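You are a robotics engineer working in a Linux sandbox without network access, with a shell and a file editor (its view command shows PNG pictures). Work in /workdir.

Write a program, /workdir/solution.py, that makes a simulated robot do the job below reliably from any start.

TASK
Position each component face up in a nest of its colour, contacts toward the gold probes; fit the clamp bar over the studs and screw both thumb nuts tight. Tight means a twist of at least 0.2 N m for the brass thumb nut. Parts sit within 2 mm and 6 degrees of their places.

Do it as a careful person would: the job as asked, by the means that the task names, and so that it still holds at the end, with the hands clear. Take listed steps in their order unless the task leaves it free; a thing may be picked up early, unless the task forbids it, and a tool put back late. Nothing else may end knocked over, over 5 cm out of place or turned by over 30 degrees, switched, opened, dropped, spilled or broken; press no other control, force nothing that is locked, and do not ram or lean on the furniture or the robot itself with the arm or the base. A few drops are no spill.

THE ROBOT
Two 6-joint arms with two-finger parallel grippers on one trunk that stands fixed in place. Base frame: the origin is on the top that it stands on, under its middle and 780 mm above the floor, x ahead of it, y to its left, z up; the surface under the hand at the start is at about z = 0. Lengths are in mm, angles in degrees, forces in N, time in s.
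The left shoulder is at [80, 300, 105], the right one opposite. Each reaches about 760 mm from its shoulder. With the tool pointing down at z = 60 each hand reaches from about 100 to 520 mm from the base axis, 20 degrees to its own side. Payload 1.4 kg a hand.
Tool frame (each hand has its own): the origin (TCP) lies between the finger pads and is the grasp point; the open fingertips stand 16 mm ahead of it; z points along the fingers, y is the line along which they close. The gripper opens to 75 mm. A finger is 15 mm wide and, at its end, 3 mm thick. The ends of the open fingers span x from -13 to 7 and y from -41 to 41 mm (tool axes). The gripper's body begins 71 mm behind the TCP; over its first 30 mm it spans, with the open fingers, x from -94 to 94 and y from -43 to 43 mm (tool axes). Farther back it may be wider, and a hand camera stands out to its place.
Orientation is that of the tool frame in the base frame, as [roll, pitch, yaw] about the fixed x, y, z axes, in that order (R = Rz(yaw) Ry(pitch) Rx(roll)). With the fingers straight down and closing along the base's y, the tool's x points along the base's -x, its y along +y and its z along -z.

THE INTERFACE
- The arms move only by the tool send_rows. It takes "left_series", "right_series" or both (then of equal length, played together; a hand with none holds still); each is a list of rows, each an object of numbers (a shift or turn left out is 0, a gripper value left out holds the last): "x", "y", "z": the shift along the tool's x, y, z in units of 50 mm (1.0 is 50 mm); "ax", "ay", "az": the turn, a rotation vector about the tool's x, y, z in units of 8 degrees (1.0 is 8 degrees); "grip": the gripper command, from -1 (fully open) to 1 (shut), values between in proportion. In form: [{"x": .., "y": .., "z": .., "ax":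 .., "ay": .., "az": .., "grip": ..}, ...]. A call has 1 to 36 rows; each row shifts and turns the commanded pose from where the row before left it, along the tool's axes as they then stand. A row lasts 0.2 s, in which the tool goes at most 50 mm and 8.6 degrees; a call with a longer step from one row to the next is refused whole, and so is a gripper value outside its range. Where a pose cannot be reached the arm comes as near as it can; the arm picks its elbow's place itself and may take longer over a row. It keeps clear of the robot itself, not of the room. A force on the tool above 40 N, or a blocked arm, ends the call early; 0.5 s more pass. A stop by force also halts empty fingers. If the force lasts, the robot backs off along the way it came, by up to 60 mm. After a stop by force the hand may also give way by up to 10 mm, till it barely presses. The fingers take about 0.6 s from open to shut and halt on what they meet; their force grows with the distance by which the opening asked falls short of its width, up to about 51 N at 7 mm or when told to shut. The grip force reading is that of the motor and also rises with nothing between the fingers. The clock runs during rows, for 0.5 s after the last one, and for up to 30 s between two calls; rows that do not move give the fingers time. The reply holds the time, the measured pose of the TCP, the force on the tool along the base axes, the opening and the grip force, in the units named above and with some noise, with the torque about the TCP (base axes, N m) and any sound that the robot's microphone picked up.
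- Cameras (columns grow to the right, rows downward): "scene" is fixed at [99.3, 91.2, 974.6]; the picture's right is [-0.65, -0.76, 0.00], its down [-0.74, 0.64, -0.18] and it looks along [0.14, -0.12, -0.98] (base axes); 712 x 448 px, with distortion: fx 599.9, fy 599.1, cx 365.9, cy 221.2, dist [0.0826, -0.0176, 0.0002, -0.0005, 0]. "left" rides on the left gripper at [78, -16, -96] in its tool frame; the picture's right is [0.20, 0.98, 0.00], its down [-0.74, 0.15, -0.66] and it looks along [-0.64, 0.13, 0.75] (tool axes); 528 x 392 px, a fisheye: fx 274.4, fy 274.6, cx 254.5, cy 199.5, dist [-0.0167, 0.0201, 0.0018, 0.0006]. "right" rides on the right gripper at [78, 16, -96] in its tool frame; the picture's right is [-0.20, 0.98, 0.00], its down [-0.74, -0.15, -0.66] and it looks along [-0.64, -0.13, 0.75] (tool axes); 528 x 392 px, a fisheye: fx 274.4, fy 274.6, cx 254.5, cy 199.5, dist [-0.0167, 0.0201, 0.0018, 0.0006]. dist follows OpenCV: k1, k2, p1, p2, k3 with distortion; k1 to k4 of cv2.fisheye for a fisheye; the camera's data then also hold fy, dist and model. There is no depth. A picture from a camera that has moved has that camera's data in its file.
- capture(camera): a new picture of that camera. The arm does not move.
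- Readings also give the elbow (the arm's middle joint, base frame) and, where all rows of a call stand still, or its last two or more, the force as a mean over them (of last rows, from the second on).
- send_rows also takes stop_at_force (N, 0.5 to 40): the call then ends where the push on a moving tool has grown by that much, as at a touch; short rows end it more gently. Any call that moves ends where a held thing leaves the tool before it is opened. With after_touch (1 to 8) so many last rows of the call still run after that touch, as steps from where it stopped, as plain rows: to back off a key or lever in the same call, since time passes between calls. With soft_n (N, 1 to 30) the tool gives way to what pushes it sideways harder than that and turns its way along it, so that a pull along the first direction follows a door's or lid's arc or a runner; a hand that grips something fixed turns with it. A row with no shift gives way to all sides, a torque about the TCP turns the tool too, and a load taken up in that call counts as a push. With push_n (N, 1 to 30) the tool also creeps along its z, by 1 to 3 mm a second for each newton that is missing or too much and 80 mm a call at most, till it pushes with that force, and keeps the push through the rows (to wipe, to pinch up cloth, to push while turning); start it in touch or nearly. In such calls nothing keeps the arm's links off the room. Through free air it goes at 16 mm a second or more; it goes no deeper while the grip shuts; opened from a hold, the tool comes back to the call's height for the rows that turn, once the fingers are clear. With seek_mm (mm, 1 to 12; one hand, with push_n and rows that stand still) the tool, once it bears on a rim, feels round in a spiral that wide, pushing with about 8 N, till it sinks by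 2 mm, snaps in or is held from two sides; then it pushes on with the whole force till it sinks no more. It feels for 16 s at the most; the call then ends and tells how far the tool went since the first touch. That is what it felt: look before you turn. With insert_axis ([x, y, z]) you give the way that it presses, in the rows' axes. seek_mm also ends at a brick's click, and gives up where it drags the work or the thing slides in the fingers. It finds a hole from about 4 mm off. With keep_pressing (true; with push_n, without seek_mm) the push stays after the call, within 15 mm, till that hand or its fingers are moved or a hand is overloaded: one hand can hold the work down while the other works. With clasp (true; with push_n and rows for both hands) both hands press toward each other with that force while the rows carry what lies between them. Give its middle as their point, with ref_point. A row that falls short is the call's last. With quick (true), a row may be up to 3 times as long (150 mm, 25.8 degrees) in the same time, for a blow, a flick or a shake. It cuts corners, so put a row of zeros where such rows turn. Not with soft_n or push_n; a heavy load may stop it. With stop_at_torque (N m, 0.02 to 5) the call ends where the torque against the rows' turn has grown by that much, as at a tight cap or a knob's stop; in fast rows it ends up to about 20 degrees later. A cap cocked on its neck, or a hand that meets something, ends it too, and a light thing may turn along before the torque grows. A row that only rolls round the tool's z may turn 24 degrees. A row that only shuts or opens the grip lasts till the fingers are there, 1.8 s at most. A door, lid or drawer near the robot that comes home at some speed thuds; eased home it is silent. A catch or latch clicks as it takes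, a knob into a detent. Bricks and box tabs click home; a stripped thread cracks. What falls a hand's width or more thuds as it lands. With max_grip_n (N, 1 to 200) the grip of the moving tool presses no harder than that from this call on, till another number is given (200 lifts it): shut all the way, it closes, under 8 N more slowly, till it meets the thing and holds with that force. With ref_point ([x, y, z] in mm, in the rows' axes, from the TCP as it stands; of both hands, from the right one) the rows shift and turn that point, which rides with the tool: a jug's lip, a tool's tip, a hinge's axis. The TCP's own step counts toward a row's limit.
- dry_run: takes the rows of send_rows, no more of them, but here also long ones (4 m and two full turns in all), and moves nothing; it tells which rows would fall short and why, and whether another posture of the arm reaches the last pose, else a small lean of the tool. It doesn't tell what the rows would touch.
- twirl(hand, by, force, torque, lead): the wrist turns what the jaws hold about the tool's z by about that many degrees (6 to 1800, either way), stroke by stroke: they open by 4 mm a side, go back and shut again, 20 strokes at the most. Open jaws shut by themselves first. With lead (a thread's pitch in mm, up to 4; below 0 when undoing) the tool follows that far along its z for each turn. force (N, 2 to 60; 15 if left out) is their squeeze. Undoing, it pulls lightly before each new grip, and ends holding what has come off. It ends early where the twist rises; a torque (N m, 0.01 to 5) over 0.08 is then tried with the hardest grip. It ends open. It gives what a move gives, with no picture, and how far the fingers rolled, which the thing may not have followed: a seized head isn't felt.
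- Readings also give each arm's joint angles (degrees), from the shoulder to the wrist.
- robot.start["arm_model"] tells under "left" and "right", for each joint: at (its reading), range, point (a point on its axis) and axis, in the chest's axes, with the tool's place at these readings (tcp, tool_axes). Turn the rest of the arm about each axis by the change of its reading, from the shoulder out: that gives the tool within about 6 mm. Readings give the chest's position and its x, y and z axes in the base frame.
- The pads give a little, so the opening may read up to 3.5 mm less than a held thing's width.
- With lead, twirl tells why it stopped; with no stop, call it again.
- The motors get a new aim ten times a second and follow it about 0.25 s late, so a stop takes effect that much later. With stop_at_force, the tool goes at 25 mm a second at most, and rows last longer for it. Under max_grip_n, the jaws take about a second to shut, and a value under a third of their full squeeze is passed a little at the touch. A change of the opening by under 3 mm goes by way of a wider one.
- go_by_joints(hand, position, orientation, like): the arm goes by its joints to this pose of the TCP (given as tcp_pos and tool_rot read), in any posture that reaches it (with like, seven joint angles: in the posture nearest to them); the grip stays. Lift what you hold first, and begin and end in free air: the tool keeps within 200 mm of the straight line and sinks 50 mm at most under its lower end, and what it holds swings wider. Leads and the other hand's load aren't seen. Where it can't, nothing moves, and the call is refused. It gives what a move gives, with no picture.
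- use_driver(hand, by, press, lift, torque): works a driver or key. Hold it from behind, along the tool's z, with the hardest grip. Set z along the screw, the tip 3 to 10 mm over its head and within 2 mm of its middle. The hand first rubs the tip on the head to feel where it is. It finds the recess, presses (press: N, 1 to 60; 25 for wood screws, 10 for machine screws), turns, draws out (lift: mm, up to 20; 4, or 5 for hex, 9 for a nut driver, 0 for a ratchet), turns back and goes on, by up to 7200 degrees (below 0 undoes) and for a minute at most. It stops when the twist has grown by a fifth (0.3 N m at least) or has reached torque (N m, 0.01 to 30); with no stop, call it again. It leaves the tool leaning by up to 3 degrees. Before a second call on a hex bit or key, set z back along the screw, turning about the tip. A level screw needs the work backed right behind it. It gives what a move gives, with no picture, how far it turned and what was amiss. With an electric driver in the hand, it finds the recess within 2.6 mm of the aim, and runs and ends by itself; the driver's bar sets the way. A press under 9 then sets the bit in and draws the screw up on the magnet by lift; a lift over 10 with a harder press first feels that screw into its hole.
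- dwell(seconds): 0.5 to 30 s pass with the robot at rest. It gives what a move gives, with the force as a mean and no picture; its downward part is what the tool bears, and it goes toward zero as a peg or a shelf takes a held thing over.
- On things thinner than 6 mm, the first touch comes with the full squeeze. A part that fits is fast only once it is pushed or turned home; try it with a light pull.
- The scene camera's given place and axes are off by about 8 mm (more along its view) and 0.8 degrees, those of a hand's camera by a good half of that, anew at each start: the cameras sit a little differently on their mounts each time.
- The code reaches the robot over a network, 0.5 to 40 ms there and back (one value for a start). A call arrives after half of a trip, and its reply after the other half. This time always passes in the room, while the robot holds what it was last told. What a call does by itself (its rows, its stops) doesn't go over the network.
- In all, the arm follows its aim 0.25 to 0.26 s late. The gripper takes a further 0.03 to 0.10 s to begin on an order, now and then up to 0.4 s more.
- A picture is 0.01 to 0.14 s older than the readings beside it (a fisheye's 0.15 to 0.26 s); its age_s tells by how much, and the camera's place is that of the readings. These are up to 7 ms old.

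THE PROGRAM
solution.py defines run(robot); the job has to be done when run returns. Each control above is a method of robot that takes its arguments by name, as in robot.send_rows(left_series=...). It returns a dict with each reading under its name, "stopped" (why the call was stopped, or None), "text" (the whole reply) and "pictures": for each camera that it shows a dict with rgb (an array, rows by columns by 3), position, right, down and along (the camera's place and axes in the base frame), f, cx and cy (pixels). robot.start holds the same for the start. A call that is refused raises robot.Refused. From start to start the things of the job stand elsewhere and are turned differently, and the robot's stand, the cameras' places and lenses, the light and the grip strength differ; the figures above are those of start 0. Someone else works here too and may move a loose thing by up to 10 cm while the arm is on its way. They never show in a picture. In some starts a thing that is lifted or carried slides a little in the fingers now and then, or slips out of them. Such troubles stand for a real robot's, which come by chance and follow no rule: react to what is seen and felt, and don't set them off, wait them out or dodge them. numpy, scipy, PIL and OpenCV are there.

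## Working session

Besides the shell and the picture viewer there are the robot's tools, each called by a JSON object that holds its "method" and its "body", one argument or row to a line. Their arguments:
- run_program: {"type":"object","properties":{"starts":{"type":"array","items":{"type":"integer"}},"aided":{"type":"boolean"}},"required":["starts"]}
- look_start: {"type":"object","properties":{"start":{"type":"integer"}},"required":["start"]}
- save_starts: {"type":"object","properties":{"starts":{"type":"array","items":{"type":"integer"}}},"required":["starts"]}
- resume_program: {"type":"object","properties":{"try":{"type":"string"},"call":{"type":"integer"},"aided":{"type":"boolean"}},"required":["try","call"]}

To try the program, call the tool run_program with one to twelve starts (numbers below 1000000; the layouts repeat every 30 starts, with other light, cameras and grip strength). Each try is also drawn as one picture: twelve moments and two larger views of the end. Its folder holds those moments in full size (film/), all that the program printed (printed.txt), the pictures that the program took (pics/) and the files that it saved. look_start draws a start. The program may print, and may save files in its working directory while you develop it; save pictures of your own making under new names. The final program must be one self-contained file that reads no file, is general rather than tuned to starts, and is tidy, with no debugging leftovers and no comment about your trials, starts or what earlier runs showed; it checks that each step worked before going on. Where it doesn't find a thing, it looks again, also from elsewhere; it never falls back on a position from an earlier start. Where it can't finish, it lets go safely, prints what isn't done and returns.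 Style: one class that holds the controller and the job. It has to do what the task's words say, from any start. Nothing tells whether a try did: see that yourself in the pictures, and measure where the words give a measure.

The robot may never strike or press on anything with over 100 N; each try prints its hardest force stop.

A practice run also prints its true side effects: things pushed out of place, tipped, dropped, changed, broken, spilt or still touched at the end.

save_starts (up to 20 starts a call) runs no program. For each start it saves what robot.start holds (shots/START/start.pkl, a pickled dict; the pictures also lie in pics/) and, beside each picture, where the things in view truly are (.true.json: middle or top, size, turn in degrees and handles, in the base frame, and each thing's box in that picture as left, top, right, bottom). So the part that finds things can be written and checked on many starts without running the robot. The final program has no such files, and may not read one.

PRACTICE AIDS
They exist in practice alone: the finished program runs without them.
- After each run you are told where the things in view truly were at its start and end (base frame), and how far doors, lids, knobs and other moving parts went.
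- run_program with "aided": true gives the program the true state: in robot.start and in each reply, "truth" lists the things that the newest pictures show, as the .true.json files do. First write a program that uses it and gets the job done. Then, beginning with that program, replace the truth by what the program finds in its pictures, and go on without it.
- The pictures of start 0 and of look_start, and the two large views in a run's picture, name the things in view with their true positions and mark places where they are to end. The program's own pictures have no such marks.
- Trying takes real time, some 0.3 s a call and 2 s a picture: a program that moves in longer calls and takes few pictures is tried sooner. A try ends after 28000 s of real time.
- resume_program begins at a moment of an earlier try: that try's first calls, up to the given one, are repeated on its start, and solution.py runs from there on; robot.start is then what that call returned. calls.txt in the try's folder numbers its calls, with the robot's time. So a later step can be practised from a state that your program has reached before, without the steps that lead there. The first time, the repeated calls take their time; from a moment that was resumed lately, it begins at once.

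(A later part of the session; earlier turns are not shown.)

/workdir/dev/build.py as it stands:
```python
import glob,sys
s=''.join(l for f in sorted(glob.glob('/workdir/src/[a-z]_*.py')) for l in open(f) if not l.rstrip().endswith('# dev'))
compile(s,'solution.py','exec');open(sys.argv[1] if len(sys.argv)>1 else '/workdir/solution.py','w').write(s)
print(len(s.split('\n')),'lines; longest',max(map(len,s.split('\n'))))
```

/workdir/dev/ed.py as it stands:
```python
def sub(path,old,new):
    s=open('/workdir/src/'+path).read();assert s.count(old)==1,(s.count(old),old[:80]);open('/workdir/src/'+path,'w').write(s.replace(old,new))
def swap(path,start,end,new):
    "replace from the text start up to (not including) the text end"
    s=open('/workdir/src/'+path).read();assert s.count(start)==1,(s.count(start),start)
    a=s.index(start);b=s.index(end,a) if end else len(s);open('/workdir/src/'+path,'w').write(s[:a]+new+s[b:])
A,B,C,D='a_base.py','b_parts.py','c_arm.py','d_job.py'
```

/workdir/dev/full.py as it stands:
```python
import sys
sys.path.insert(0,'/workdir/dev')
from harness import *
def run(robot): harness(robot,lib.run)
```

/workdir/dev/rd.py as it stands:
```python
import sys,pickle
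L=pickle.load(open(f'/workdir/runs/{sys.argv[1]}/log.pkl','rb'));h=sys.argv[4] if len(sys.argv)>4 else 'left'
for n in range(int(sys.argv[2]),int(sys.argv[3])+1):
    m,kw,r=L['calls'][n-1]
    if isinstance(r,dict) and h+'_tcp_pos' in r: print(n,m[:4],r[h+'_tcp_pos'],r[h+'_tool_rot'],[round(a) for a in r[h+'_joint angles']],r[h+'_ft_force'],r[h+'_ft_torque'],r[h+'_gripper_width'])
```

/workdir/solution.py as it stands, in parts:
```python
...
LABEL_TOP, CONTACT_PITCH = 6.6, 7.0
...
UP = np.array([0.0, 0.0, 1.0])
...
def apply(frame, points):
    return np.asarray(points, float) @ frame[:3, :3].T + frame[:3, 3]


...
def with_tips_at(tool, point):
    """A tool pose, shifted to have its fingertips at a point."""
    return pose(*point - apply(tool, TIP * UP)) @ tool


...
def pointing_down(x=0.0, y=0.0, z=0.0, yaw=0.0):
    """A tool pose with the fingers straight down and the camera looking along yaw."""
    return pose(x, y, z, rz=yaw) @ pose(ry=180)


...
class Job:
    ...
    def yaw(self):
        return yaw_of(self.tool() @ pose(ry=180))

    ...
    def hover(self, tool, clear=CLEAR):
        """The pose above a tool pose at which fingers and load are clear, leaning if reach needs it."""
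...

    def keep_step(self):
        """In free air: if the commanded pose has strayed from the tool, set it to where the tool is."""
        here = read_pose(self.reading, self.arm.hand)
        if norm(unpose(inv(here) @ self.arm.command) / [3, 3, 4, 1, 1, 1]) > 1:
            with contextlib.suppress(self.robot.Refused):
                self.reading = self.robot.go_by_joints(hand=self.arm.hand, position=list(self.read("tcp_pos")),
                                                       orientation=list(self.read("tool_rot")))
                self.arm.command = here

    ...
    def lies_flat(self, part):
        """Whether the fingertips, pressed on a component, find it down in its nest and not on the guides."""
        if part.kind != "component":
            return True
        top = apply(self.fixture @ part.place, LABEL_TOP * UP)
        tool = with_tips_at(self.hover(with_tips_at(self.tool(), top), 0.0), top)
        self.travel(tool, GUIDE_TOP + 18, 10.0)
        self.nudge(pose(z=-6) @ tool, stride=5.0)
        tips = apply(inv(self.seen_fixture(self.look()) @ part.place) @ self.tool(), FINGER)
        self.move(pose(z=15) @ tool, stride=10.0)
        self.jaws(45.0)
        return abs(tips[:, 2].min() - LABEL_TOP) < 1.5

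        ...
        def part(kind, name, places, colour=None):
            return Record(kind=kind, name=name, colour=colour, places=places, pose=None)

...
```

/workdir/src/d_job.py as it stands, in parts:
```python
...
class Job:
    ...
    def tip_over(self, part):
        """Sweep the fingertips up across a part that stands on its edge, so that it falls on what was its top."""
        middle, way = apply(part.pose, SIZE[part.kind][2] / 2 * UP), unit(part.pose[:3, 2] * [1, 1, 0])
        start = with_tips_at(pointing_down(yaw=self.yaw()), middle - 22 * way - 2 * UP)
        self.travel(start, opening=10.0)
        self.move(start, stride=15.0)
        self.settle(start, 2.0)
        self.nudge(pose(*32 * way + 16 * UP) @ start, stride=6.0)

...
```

{"method": "run_program", "body": {
  "starts": [31,35,38,41,44],
  "aided": true
}}

```text
start 31: the program ran to its end; ended at 487 s after 416 calls; force stops 0; side effects: none; picture: runs/051_start31/film.png
truly, at the start (base frame, mm): test fixture middle [227.0, -63.0, 29.0], turned -141.0 degrees; red component middle [464.0, 158.0, 3.0], turned -139.0 degrees; blue component middle [283.0, 219.0, 7.0], turned -96.0 degrees; yellow component middle [334.0, 274.0, 7.0], turned -162.0 degrees; blue component middle [238.0, 176.0, 7.0], turned 136.0 degrees; yellow component middle [233.0, 344.0, 3.0], turned 139.0 degrees; red component middle [316.0, 106.0, 7.0], turned 0.0 degrees; clamp bar middle [390.0, 198.0, 9.0], turned -90.0 degrees; brass thumb nut middle [403.0, 51.0, 9.0], turned -34.0 degrees; brass thumb nut middle [302.0, 148.0, 13.0], turned 74.0 degrees; finished component middle [401.0, -325.0, 27.0], turned -90.0 degrees; finished component middle [358.0, -325.0, 27.0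], turned -89.0 degrees; finished component middle [444.0, -324.0, 27.0], turned -90.0 degrees; finished component middle [401.0, -358.0, 27.0], turned -89.0 degrees; finished component middle [444.0, -357.0, 27.0], turned -89.0 degrees; second near bristle tuft middle [464.0, -188.0, 115.0], turned to -0.0 degrees (shut 0.0, open 50.0)
truly, at the end (base frame, mm): test fixture middle [227.0, -63.0, 29.0], turned -141.0 degrees; red component middle [209.0, -107.0, 30.0], turned -141.0 degrees; blue component middle [283.0, 219.0, 7.0], turned -96.0 degrees; yellow component middle [334.0, 274.0, 7.0], turned -162.0 degrees; blue component middle [238.0, 176.0, 7.0], turned 136.0 degrees; yellow component middle [233.0, 344.0, 3.0], turned 139.0 degrees; red component middle [246.0, -19.0, 29.0], turned 39.0 degrees; clamp bar middle [390.0, 198.0, 9.0], turned -90.0 degrees; brass thumb nut middle [403.0, 51.0, 9.0], turned -34.0 degrees; brass thumb nut middle [342.0, 203.0, 13.0], turned 60.0 degrees; hex key middle [225.0, -590.0, 3.0], turned -75.0 degrees; finished component middle [315.0, -391.0, 10.0], turned -89.0 degrees; upper front blister tray middle [337.0, -391.0, 26.0], turned -90.0 degrees; blister tray middle [337.0, -391.0, 9.0], turned -90.0 degrees; finished component middle [358.0, -391.0, 27.0], turned -88.0 degrees; reject bin middle [360.0, 490.0, 30.0], turned -90.0 degrees
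truly, parts that move: second near bristle tuft turns from 0 (shut) to 50 (open) degrees: -0 at the start, -0 to -0 on the way, -0 at the end; first near bristle tuft turns from 0 (shut) to 50 (open) degrees: 0 at the start, 0 to 0 on the way, 0 at the end; first near bristle tips slides from 0 (shut) to 28 (open) mm: -0 at the start, -0 to -0 on the way, -0 at the end; first left bristle tuft turns from 0 (shut) to 50 (open) degrees: 0 at the start, 0 to 0 on the way, 0 at the end; gauge button slides from 0 (shut) to 4 (open) mm: -0 at the start, -0 to -0 on the way, -0 at the end; reset button slides from 0 (shut) to 4 (open) mm: -0 at the start, -0 to -0 on the way, -0 at the end; second near bristle tips slides from 0 (shut) to 28 (open) mm: -0 at the start, -0 to -0 on the way, -0 at the end
Done.

start 35: the program ran to its end; ended at 466 s after 397 calls; force stops 0; side effects: none; picture: runs/051_start35/film.png
truly, at the start (base frame, mm): test fixture middle [278.0, 140.0, 28.0], turned 96.0 degrees; red component middle [274.0, 287.0, 7.0], turned 166.0 degrees; blue component middle [243.0, 405.0, 7.0], turned 142.0 degrees; yellow component middle [210.0, 346.0, 7.0], turned 73.0 degrees; blue component middle [390.0, 218.0, 3.0], turned -38.0 degrees; yellow component middle [238.0, 489.0, 3.0], turned -131.0 degrees; red component middle [380.0, 152.0, 3.0], turned -81.0 degrees; clamp bar middle [390.0, 348.0, 9.0], turned -90.0 degrees; brass thumb nut middle [335.0, 427.0, 13.0], turned 2.0 degrees; brass thumb nut middle [327.0, 314.0, 13.0], turned -90.0 degrees; air hose middle [439.0, -333.0, 82.0]; finished component middle [401.0, -307.0, 27.0], turned -90.0 degrees; finished component middle [401.0, -274.0, 27.0],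 turned -91.0 degrees; finished component middle [444.0, -306.0, 27.0], turned -91.0 degrees; finished component middle [358.0, -241.0, 27.0], turned -88.0 degrees; finished component middle [444.0, -240.0, 27.0], turned -88.0 degrees
truly, at the end (base frame, mm): test fixture middle [278.0, 140.0, 28.0], turned 96.0 degrees; red component middle [252.0, 180.0, 29.0], turned 96.0 degrees; blue component middle [242.0, 408.0, 7.0], turned 131.0 degrees; yellow component middle [210.0, 346.0, 7.0], turned 73.0 degrees; blue component middle [390.0, 218.0, 3.0], turned -38.0 degrees; yellow component middle [238.0, 489.0, 3.0], turned -131.0 degrees; red component middle [304.0, 100.0, 29.0], turned -84.0 degrees; clamp bar middle [390.0, 348.0, 9.0], turned -90.0 degrees; brass thumb nut middle [335.0, 427.0, 13.0], turned 2.0 degrees; brass thumb nut middle [327.0, 313.0, 13.0], turned -89.0 degrees; hex key middle [225.0, -440.0, 3.0], turned -75.0 degrees; pliers middle [217.0, -631.0, 8.0], turned -86.0 degrees; parts mat middle [300.0, 348.0, 2.0], turned -90.0 degrees; good bin middle [360.0, 510.0, 30.0], turned -88.0 degrees; pressure knob middle [350.0, -630.0, 112.0], turned to 200.0 degrees (shut 0.0, open 280.0); reject bin middle [360.0, 640.0, 30.0], turned -90.0 degrees
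truly, parts that move: pressure knob turns from 0 (shut) to 280 (open) degrees: 200 at the start, 200 to 200 on the way, 200 at the end; first near bristle tuft turns from 0 (shut) to 50 (open) degrees: 0 at the start, 0 to 0 on the way, 0 at the end; first near bristle tips slides from 0 (shut) to 28 (open) mm: -0 at the start, -0 to -0 on the way, -0 at the end; first left bristle tuft turns from 0 (shut) to 50 (open) degrees: 0 at the start, 0 to 0 on the way, 0 at the end; second near bristle tuft turns from 0 (shut) to 50 (open) degrees: -0 at the start, -0 to -0 on the way, -0 at the end; first left bristle tips slides from 0 (shut) to 28 (open) mm: -0 at the start, -0 to -0 on the way, -0 at the end; second near bristle tips slides from 0 (shut) to 28 (open) mm: -0 at the start, -0 to -0 on the way, -0 at the end; pressure needle turns from 0 (shut) to 270 (open) degrees: 135 at the start, 135 to 135 on the way, 135 at the end
seating a red component: the hand did not get to it
Done.

start 38: the program ran to its end; ended at 1123 s after 858 calls; force stops 0; side effects: none; picture: runs/051_start38/film.png
truly, at the start (base frame, mm): test fixture middle [183.0, -65.0, 28.0], turned 146.0 degrees; red component middle [172.0, 129.0, 7.0], turned -143.0 degrees; blue component middle [222.0, 100.0, 7.0], turned 109.0 degrees; yellow component middle [170.0, 188.0, 7.0], turned 43.0 degrees; blue component middle [333.0, -29.0, 3.0], turned -12.0 degrees; yellow component middle [281.0, 69.0, 7.0], turned -179.0 degrees; red component middle [174.0, 85.0, 7.0], turned -100.0 degrees; clamp bar middle [340.0, 148.0, 9.0], turned -90.0 degrees; brass thumb nut middle [269.0, 220.0, 13.0], turned 39.0 degrees; brass thumb nut middle [271.0, 139.0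, 13.0], turned 101.0 degrees; second near bristle tuft middle [414.0, -238.0, 115.0], turned to -0.0 degrees (shut 0.0, open 50.0); parts scale tare button middle [464.0, 345.0, 19.0], slid to -0.0 (shut 0.0, open 2.0); second near bristle tips middle [414.0, -238.0, 147.0], slid to -0.0 (shut 0.0, open 28.0); finished component middle [308.0, -375.0, 27.0], turned -89.0 degrees; good bin middle [310.0, 310.0, 30.0], turned -88.0 degrees; finished component middle [351.0, -375.0, 27.0], turned -90.0 degrees
truly, at the end (base frame, mm): test fixture middle [183.0, -65.0, 28.0], turned 146.0 degrees; red component middle [172.0, 129.0, 7.0], turned -143.0 degrees; blue component middle [222.0, 100.0, 7.0], turned 109.0 degrees; yellow component middle [216.0, 191.0, 16.0], turned -14.0 degrees; blue component middle [333.0, -29.0, 3.0], turned -12.0 degrees; yellow component middle [170.0, -84.0, 29.0], turned 146.0 degrees; red component middle [174.0, 85.0, 7.0], turned -100.0 degrees; clamp bar middle [340.0, 148.0, 9.0], turned -90.0 degrees; brass thumb nut middle [269.0, 220.0, 13.0], turned 39.0 degrees; brass thumb nut middle [270.0, 141.0, 13.0], turned 100.0 degrees; finished component middle [265.0, -441.0, 10.0], turned -89.0 degrees; upper front blister tray middle [286.0, -441.0, 26.0], turned -90.0 degrees; blister tray middle [286.0, -441.0, 9.0], turned -90.0 degrees; reject bin middle [310.0, 440.0, 30.0], turned -90.0 degrees; finished component middle [308.0, -441.0, 27.0], turned -88.0 degrees; hex key middle [175.0, -640.0, 3.0], turned -75.0 degrees
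truly, parts that move: second near bristle tuft turns from 0 (shut) to 50 (open) degrees: -0 at the start, -47.8 to -0 on the way, 0 at the end; parts scale tare button slides from 0 (shut) to 2 (open) mm: -0 at the start, -0 to -0 on the way, -0 at the end; second near bristle tips slides from 0 (shut) to 28 (open) mm: -0 at the start, -0 to 7 on the way, -0 at the end; first near bristle tips slides from 0 (shut) to 28 (open) mm: -0 at the start, -0 to -0 on the way, -0 at the end; first left bristle tips slides from 0 (shut) to 28 (open) mm: -0 at the start, -0 to -0 on the way, -0 at the end; first near bristle tuft turns from 0 (shut) to 50 (open) degrees: 0 at the start, -46.1 to 0.1 on the way, 0.1 at the end; first left bristle tuft turns from 0 (shut) to 50 (open) degrees: 0 at the start, 0 to 0.1 on the way, 0.1 at the end; near nipper jaw turns from 0 (shut) to 7 (open) degrees: 7 at the start, 7 to 7 on the way, 7 at the end
seating a yellow component: something is in the way of the hand
seating a yellow component: the hand did not get to it
seating a yellow component: the hand did not get to it
seating a yellow component: there is no room to put it down
seating a yellow component: the hand did not get to it
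seating a yellow component: it was not found
seating a yellow component: it was not found
seating a yellow component: it was not found
Not done: seating a yellow component.

start 41: the program ran to its end; ended at 377 s after 317 calls; force stops 0; side effects: none; picture: runs/051_start41/film.png
truly, at the start (base frame, mm): test fixture middle [245.0, -26.0, 28.0], turned -76.0 degrees; red component middle [231.0, 339.0, 3.0], turned -63.0 degrees; blue component middle [228.0, 238.0, 7.0], turned 174.0 degrees; yellow component middle [234.0, 192.0, 7.0], turned -14.0 degrees; blue component middle [366.0, 0.0, 3.0], turned -114.0 degrees; yellow component middle [295.0, 119.0, 7.0], turned -96.0 degrees; red component middle [363.0, 68.0, 3.0], turned -179.0 degrees; clamp bar middle [390.0, 198.0, 9.0], turned -90.0 degrees; brass thumb nut middle [453.0, 158.0, 9.0], turned 61.0 degrees; brass thumb nut middle [326.0, 207.0, 13.0], turned 119.0 degrees; finished component middle [401.0, -325.0, 27.0], turned -90.0 degrees; finished component middle [358.0, -325.0, 27.0], turned -89.0 degrees; finished component middle [444.0, -324.0, 27.0], turned -90.0 degrees; finished component middle [401.0, -358.0, 27.0], turned -89.0 degrees; good bin middle [360.0, 360.0, 30.0], turned -88.0 degrees; finished component middle [444.0, -357.0, 27.0], turned -89.0 degrees
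truly, at the end (base frame, mm): test fixture middle [245.0, -26.0, 28.0], turned -76.0 degrees; red component middle [231.0, 339.0, 3.0], turned -63.0 degrees; blue component middle [224.0, -31.0, 29.0], turned 104.0 degrees; yellow component middle [234.0, 192.0, 7.0], turned -14.0 degrees; blue component middle [257.0, 20.0, 29.0], turned -77.0 degrees; yellow component middle [295.0, 119.0, 7.0], turned -96.0 degrees; red component middle [363.0, 68.0, 3.0], turned -179.0 degrees; clamp bar middle [390.0, 198.0, 9.0], turned -90.0 degrees; brass thumb nut middle [453.0, 158.0, 9.0], turned 61.0 degrees; brass thumb nut middle [326.0, 207.0, 13.0], turned 119.0 degrees; hex key middle [225.0, -590.0, 3.0], turned -75.0 degrees; finished component middle [315.0, -391.0, 10.0], turned -89.0 degrees; upper front blister tray middle [337.0, -391.0, 26.0], turned -90.0 degrees; blister tray middle [337.0, -391.0, 9.0], turned -90.0 degrees; finished component middle [358.0, -391.0, 27.0], turned -88.0 degrees; reject bin middle [360.0, 490.0, 30.0], turned -90.0 degrees
truly, parts that move: second near bristle tuft turns from 0 (shut) to 50 (open) degrees: -0 at the start, -0 to -0 on the way, -0 at the end; first near bristle tuft turns from 0 (shut) to 50 (open) degrees: 0 at the start, 0 to 0 on the way, 0 at the end; first near bristle tips slides from 0 (shut) to 28 (open) mm: -0 at the start, -0 to -0 on the way, -0 at the end; first left bristle tuft turns from 0 (shut) to 50 (open) degrees: 0 at the start, 0 to 0 on the way, 0 at the end; first left bristle tips slides from 0 (shut) to 28 (open) mm: -0 at the start, -0 to -0 on the way, -0 at the end; second near bristle tips slides from 0 (shut) to 28 (open) mm: -0 at the start, -0 to -0 on the way, -0 at the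 end
seating a blue component: it is no longer where it was seen
Done.

start 44: the program ran to its end; ended at 431 s after 364 calls; force stops 0; side effects: none; picture: runs/051_start44/film.png
truly, at the start (base frame, mm): test fixture middle [284.0, 165.0, 28.0], turned -50.0 degrees; red component middle [212.0, 338.0, 7.0], turned -66.0 degrees; blue component middle [219.0, 294.0, 6.0], turned -177.0 degrees; yellow component middle [241.0, 408.0, 7.0], turned 136.0 degrees; blue component middle [286.0, 447.0, 7.0], turned 164.0 degrees; yellow component middle [241.0, 461.0, 7.0], turned 93.0 degrees; red component middle [339.0, 475.0, 7.0], turned -69.0 degrees; clamp bar middle [390.0, 398.0, 9.0], turned -90.0 degrees; brass thumb nut middle [230.0, 527.0, 9.0], turned 67.0 degrees; brass thumb nut middle [281.0, 336.0, 13.0], turned 115.0 degrees; air hose middle [439.0, -283.0, 82.0]; finished component middle [401.0, -257.0, 27.0], turned -90.0 degrees; finished component middle [444.0, -256.0, 27.0], turned -91.0 degrees; finished component middle [401.0, -224.0, 27.0], turned -91.0 degrees; terminal block middle [456.0, -343.0, 7.0], turned -82.0 degrees; finished component middle [358.0, -191.0, 27.0], turned -88.0 degrees
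truly, at the end (base frame, mm): test fixture middle [284.0, 165.0, 28.0], turned -50.0 degrees; red component middle [212.0, 338.0, 7.0], turned -66.0 degrees; blue component middle [274.0, 212.0, 29.0], turned -50.0 degrees; yellow component middle [241.0, 408.0, 7.0], turned 136.0 degrees; blue component middle [267.0, 151.0, 29.0], turned 129.0 degrees; yellow component middle [241.0, 461.0, 7.0], turned 93.0 degrees; red component middle [339.0, 475.0, 7.0], turned -69.0 degrees; clamp bar middle [390.0, 398.0, 9.0], turned -90.0 degrees; brass thumb nut middle [230.0, 527.0, 9.0], turned 67.0 degrees; brass thumb nut middle [281.0, 336.0, 13.0], turned 115.0 degrees; pliers middle [217.0, -581.0, 8.0], turned -86.0 degrees; hex key middle [225.0, -390.0, 3.0], turned -75.0 degrees; pressure needle middle [308.0, -580.0, 84.0], turned to 135.0 degrees (shut 0.0, open 270.0); parts mat middle [300.0, 398.0, 2.0], turned -90.0 degrees; pressure knob middle [350.0, -580.0, 112.0], turned to 200.0 degrees (shut 0.0, open 280.0); good bin middle [360.0, 560.0, 30.0], turned -88.0 degrees
truly, parts that move: pressure knob turns from 0 (shut) to 280 (open) degrees: 200 at the start, 200 to 200 on the way, 200 at the end; first near bristle tuft turns from 0 (shut) to 50 (open) degrees: 0 at the start, 0 to 0 on the way, 0 at the end; first near bristle tips slides from 0 (shut) to 28 (open) mm: -0 at the start, -0 to -0 on the way, -0 at the end; first left bristle tips slides from 0 (shut) to 28 (open) mm: -0 at the start, -0 to -0 on the way, -0 at the end; first left bristle tuft turns from 0 (shut) to 50 (open) degrees: 0 at the start, 0 to 0 on the way, 0 at the end; second near bristle tuft turns from 0 (shut) to 50 (open) degrees: -0 at the start, -0 to -0 on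 the way, -0 at the end; second near bristle tips slides from 0 (shut) to 28 (open) mm: -0 at the start, -0 to -0 on the way, -0 at the end; pressure needle turns from 0 (shut) to 270 (open) degrees: 135 at the start, 135 to 135 on the way, 135 at the end
Done.
```

```bash
cd /workdir && cp dev/built_v13.py solution.py; for s in 31 35 38 41 44; do echo == $s; sed -n '/FLIPPED 1/,$p' runs/051_start$s/out.txt | grep -e TRUTH -e FLIPPED -e TROUBLE -e STOP -e "spot " -e check -e Error -e cpu  | cut -c1-130 | head -14; done
```

```text
== 31
[146 163] FLIPPED 1
[252 296]   spot [ 130.   90.    0.   -0.   -0. -120.]
[261 308]   TRUTH edge [('red component', [131.0, 105.0, 3.0], 180)]
[268 317]   TRUTH tipped [('red component', [131.0, 105.0, 3.0], 180)]
[344 409]   spot [160.   0.   0.   0.   0.  60.]
[354 422]   TRUTH edge [('red component', [156.0, 17.0, 13.0], 90)]
[360 432]   TRUTH tipped []
[412 479]   check red component [-0.97  0.37 -1.61 -0.4   1.33  0.46] 0.95 T30/0
[416 487] real 506 cpu 36
== 35
[123 136] FLIPPED 1
[230 268] TROUBLE seating a red component the hand did not get to it
[319 377]   spot [175.  45.   0.   0.   0. -30.]
[328 387]   TRUTH edge [('red component', [154.0, 59.0, 12.0], 90)]
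[336 397]   TRUTH tipped []
[393 458]   check red component [-0.2  -0.45 -0.47  0.79  0.08 -0.85] 0.95 T29/0
[397 466] real 507 cpu 36
== 38
[199 244] FLIPPED 1
[265 327] TROUBLE seating a yellow component the hand did not get to it
[345 434] TROUBLE seating a yellow component the hand did not get to it
[424 535] TROUBLE seating a yellow component there is no room to put it down
[425 535]   spot [ 295. -165.    0.    0.    0.   60.]
[508 665] TROUBLE seating a yellow component the hand did not get to it
[594 770]   spot [205. 180.   0.   0.   0. 120.]
[603 787]   TRUTH edge [('yellow component', [216.0, 191.0, 16.0], 90)]
[607 792] STOP None ["right hand out of reach, approached as far as the arm can: row 1 (row 1: the arm can't take that pose from t
[608 793] STOP None ["right hand out of reach, approached as far as the arm can: row 1 (row 1: the arm can't take that pose from t
[609 794] STOP None ["right hand out of reach, approached as far as the arm can: row 1 (row 1: the arm can't take that pose from t
[610 794] STOP None ["right hand out of reach, approached as far as the arm can: row 1 (row 1: the arm can't take that pose from t
[611 796] STOP None ["right hand out of reach, approached as far as the arm can: row 3 (row 3: the arm can't take that pose from t
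[613 797]   TRUTH tipped [('yellow component', [216.0, 191.0, 16.0], 90)]
== 41
[119 132] FLIPPED 1
[223 268]   spot [145. -75.   0.  -0.  -0. -90.]
[232 280]   TRUTH edge [('blue component', [137.0, -60.0, 13.0], 90)]
[239 291]   TRUTH tipped []
[256 305] TROUBLE seating a blue component it is no longer where it was seen
[313 367]   check blue component [-0.38  0.11 -0.46  0.15 -1.28 -0.5 ] 0.96 T29/0
[317 377] real 440 cpu 28
== 44
[153 164] FLIPPED 1
[262 295]   spot [145. 105.   0.  -0.  -0. -90.]
[293 340]   spot [ 145. -120.    0.    0.    0.    0.]
[302 356]   TRUTH edge [('blue component', [149.0, -121.0, 13.0], 90)]
[308 365]   TRUTH tipped []
[360 424]   check blue component [-0.3   0.01 -0.65 -0.17  0.58 -0.15] 0.92 T29/0
[364 431] real 495 cpu 37
```

```bash
cd /workdir && export W=140; dev/lg 051_start35 218 231 dry | grep -v plan; python3 dev/rd.py 051_start35 226 230 | cut -c1-170; dev/lg 051_start38 256 265 dry| grep -v plan; python3 dev/rd.py 051_start38 261 265 right| cut -c1-170; dev/lg 051_start38 333 345 dry| grep -v plan; python3 dev/rd.py 051_start38 343 345 right | cut -c1-170; dev/lg 051_start38 496 508 dry| grep -v plan; python3 dev/rd.py 051_start38 506 508 right | cut -c1-170; grep -B12 "something is in" runs/051_start38/out.txt | cut -c1-140
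```

```text
[219 258]    SYNC [ 1.    2.71  1.21 -0.27  0.35  0.05]
[223 262]   pick 1 [175.55 132.79  -3.45  -1.31  -0.81 -90.41] 0.97
[226 264]   pick 1 [174.08 133.11  -0.36  -1.43   0.49 -88.48] 0.83
[229 267]   pick 1 [173.61 132.92   1.52  -1.79   1.12 -88.02] 0.7
[230 268] TROUBLE seating a red component the hand did not get to it
227 send [153.7, 131.2, 21.5] [-179.9, -35.6, 92.3] [72, 30, 0, 108, 76, 99, -13] [0.1, -0.3, -0.1] [0.01, -0.03, -0.01] 37.6
228 dwel [153.7, 131.2, 21.5] [-179.9, -35.6, 92.3] [72, 30, 0, 108, 76, 99, -13] [0.1, 0.0, -0.1] [0.03, -0.01, 0.02] 37.6
230 send [153.0, 133.0, 19.7] [179.8, -34.7, 92.3] [72, 29, 0, 110, 75, 99, -13] [-0.1, -5.9, 6.3] [-0.02, 0.1, 0.11] 37.5
[256 312]   lookout [ 194.89 -139.13  100.  ] right
[256 312]    cand [ 154.6  -115.51   36.18   -9.62    6.21  -14.42] 0.78
[256 312]    cand [ 156.18 -111.27   26.41   10.25   19.66  137.58] 0.76
[256 312]    cand [ 152.75 -120.2    45.93    6.18   13.66  130.44] 0.74
[256 312]    cand [ 154.45 -122.66   52.52   -9.92   -7.08   -5.25] 0.72
[259 316]   lookout [ 296.74 -244.63   16.92] right
[259 316]    cand [ 292.94 -241.46   -0.27   -0.14   -0.04    3.7 ] 0.97
[259 316]    cand [ 292.54 -242.13    0.57    0.34   -0.07    1.18] 0.97
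[259 316]    cand [ 289.92 -242.78    9.58   -1.95  -34.22    2.19] 0.89
[260 316]   chosen ('r', 270, 36.0, 0, 0, 0, 35, 0.11, (77, 0.17), 0, 11)
[264 325]   pick 1 [ 289.88 -240.34   -6.12    0.45   -2.73  -88.57] 0.97
[265 327] TROUBLE seating a yellow component the hand did not get to it
262 send [295.8, -236.8, 94.1] [174.7, -35.0, 98.5] [-16, 2, 0, 123, 66, 56, 64] [0.9, -0.1, -0.5] [0.03, -0.03, 0.03] 37.1
263 dwel [296.0, -237.1, 94.0] [174.8, -35.0, 98.3] [-16, 2, 0, 123, 66, 56, 64] [-0.1, 0.6, 0.3] [0.02, -0.02, 0.02] 37.1
265 send [297.1, -249.5, 45.9] [175.1, -35.8, 94.6] [-20, 7, 0, 130, 54, 56, 64] [1.6, -0.3, 12.8] [-1.45, 0.36, 0.13] 37.1
[334 420]    SYNC [ 2.69  0.53  0.54 -0.05  0.26  0.28]
[338 427]   pick 1 [ 296.52 -240.24    7.66   -1.06   -0.4  -175.86] 0.82
[341 430]   pick 7 [ 295.23 -242.48    5.44   -5.28   -0.16 -174.59] 0.49
[344 432]   pick 7 [ 298.44 -240.12    1.96   -4.47   -1.77 -175.94] 0.38
[345 434] TROUBLE seating a yellow component the hand did not get to it
343 dwel [99.6, -478.8, 130.6] [-179.8, 2.7, 106.8] [-77, -12, 0, 114, 76, 90, -3] [0.7, -0.3, 0.3] [0.0, -0.01, -0.02] 74.9
345 send [99.6, -478.8, 130.6] [-179.8, 2.7, 106.8] [-77, -12, 0, 114, 76, 90, -3] [1.2, 0.0, 0.7] [0.0, -0.03, -0.01] 74.9
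[496 652]   lookout [ 295.   -164.86    1.98] right
[496 652]    cand [ 297.66 -161.93    0.54   -0.39    0.23   57.05] 0.96
[496 652]    cand [ 297.67 -161.92    0.52   -0.37    0.24   57.04] 0.96
[496 652]    cand [ 297.55 -161.97    0.65    0.12    0.62   56.92] 0.96
[497 652]   chosen ('r', 270, 0, 0, 0, 0, 34, 0.01, (38, 0.04), None, 19)
[501 658]   pick 1 [ 298.44 -162.41   -3.73   -1.01   -1.1   -34.26] 0.97
[504 661]   pick 7 [ 304.87 -176.9   -26.14   -3.61    6.31  -35.54] -0.63
[507 663]   pick 7 [ 302.52 -172.    -27.1    -0.8     7.03  -35.04] -0.57
[508 665] TROUBLE seating a yellow component the hand did not get to it
506 dwel [304.3, -144.1, 31.0] [177.5, 1.2, 147.3] [25, 10, 0, 116, 52, 90, 58] [-0.8, -0.2, 7.2] [-0.15, -0.6, -0.11] 36.8
508 send [305.4, -144.0, 29.3] [176.5, 1.8, 147.3] [25, 9, 0, 117, 50, 90, 58] [-4.8, -1.3, 14.0] [-0.3, -1.36, -0.25] 36.5
[80 88]   scene guesses [([156.0, 183.0], 0.94)]
[84 94]   lookout [156.45 183.14   2.33] left
[84 94]    cand [159.27 176.47   0.27  -2.12   1.33 134.21] 0.98
[84 94]   plan [('l', 90, 36.0, 0, 0, 0, 25, 0.1, (52, 0.03), 0, 13), ('l', 180, 36.0, 0, 0, 0, 12, 0.2, (58, 0.04), 0, -2), ('r', 180, 36.0
[85 94]    dry 6.0 mm and 0.0 degrees; no clear posture reaches the last pose from here; it does with the tool turned by [9.0, 9.0, 8.0] deg
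[86 94]   chosen ('l', 180, 36.0, 0, 0, 0, 12, 0.2, (58, 0.04), 0, -2)
[90 97]   pick 1 [156.69 177.67   4.34   0.71   0.65 133.6 ] 0.97
[93 100]   pick 1 [156.32 176.93   4.76   1.12   0.3  133.2 ] 0.98
[96 102]   pick 1 [156.08 176.66   4.79  -0.03  -0.25 133.57] 0.98
[97 103]    settle [-6.96  1.43 -6.06 -0.76 -2.47  0.01]
[98 104]    settle [-6.63  1.42 -5.37 -0.92 -2.37  0.09]
[99 105]    settle [-6.68  1.12 -3.99 -0.98 -2.78 -0.  ]
[100 106] TROUBLE seating a yellow component something is in the way of the hand
```

```bash
cd /workdir/dev && python3 - <<'E'
from ed import *
sub(D,'''        start = with_tips_at(pointing_down(yaw=self.yaw()), middle - 22 * way - 2 * UP)
''','''        start = self.touching(pointing_down(yaw=self.yaw()), middle - 22 * way - 2 * UP)
''')
sub(D,'''        top = apply(self.fixture @ part.place, LABEL_TOP * UP)
        tool = with_tips_at(self.hover(with_tips_at(self.tool(), top), 0.0), top)
''','''        tool = self.touching(self.tool(), apply(self.fixture @ part.place, LABEL_TOP * UP))
''')
sub(D,'''    def keep_step(self):''','''    def touching(self, tool, point):
        """A pose like this one with the fingertips at a point, leaning if reach needs it."""
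        return with_tips_at(self.hover(with_tips_at(tool, point), 0.0), point)

    def keep_step(self):''')
E
rm -rf src_v14; cp -r ../src src_v14; cd ..; python3 dev/build.py dev/built_v14.py; cp dev/full.py solution.py
```

```text
1827 lines; longest 118
```

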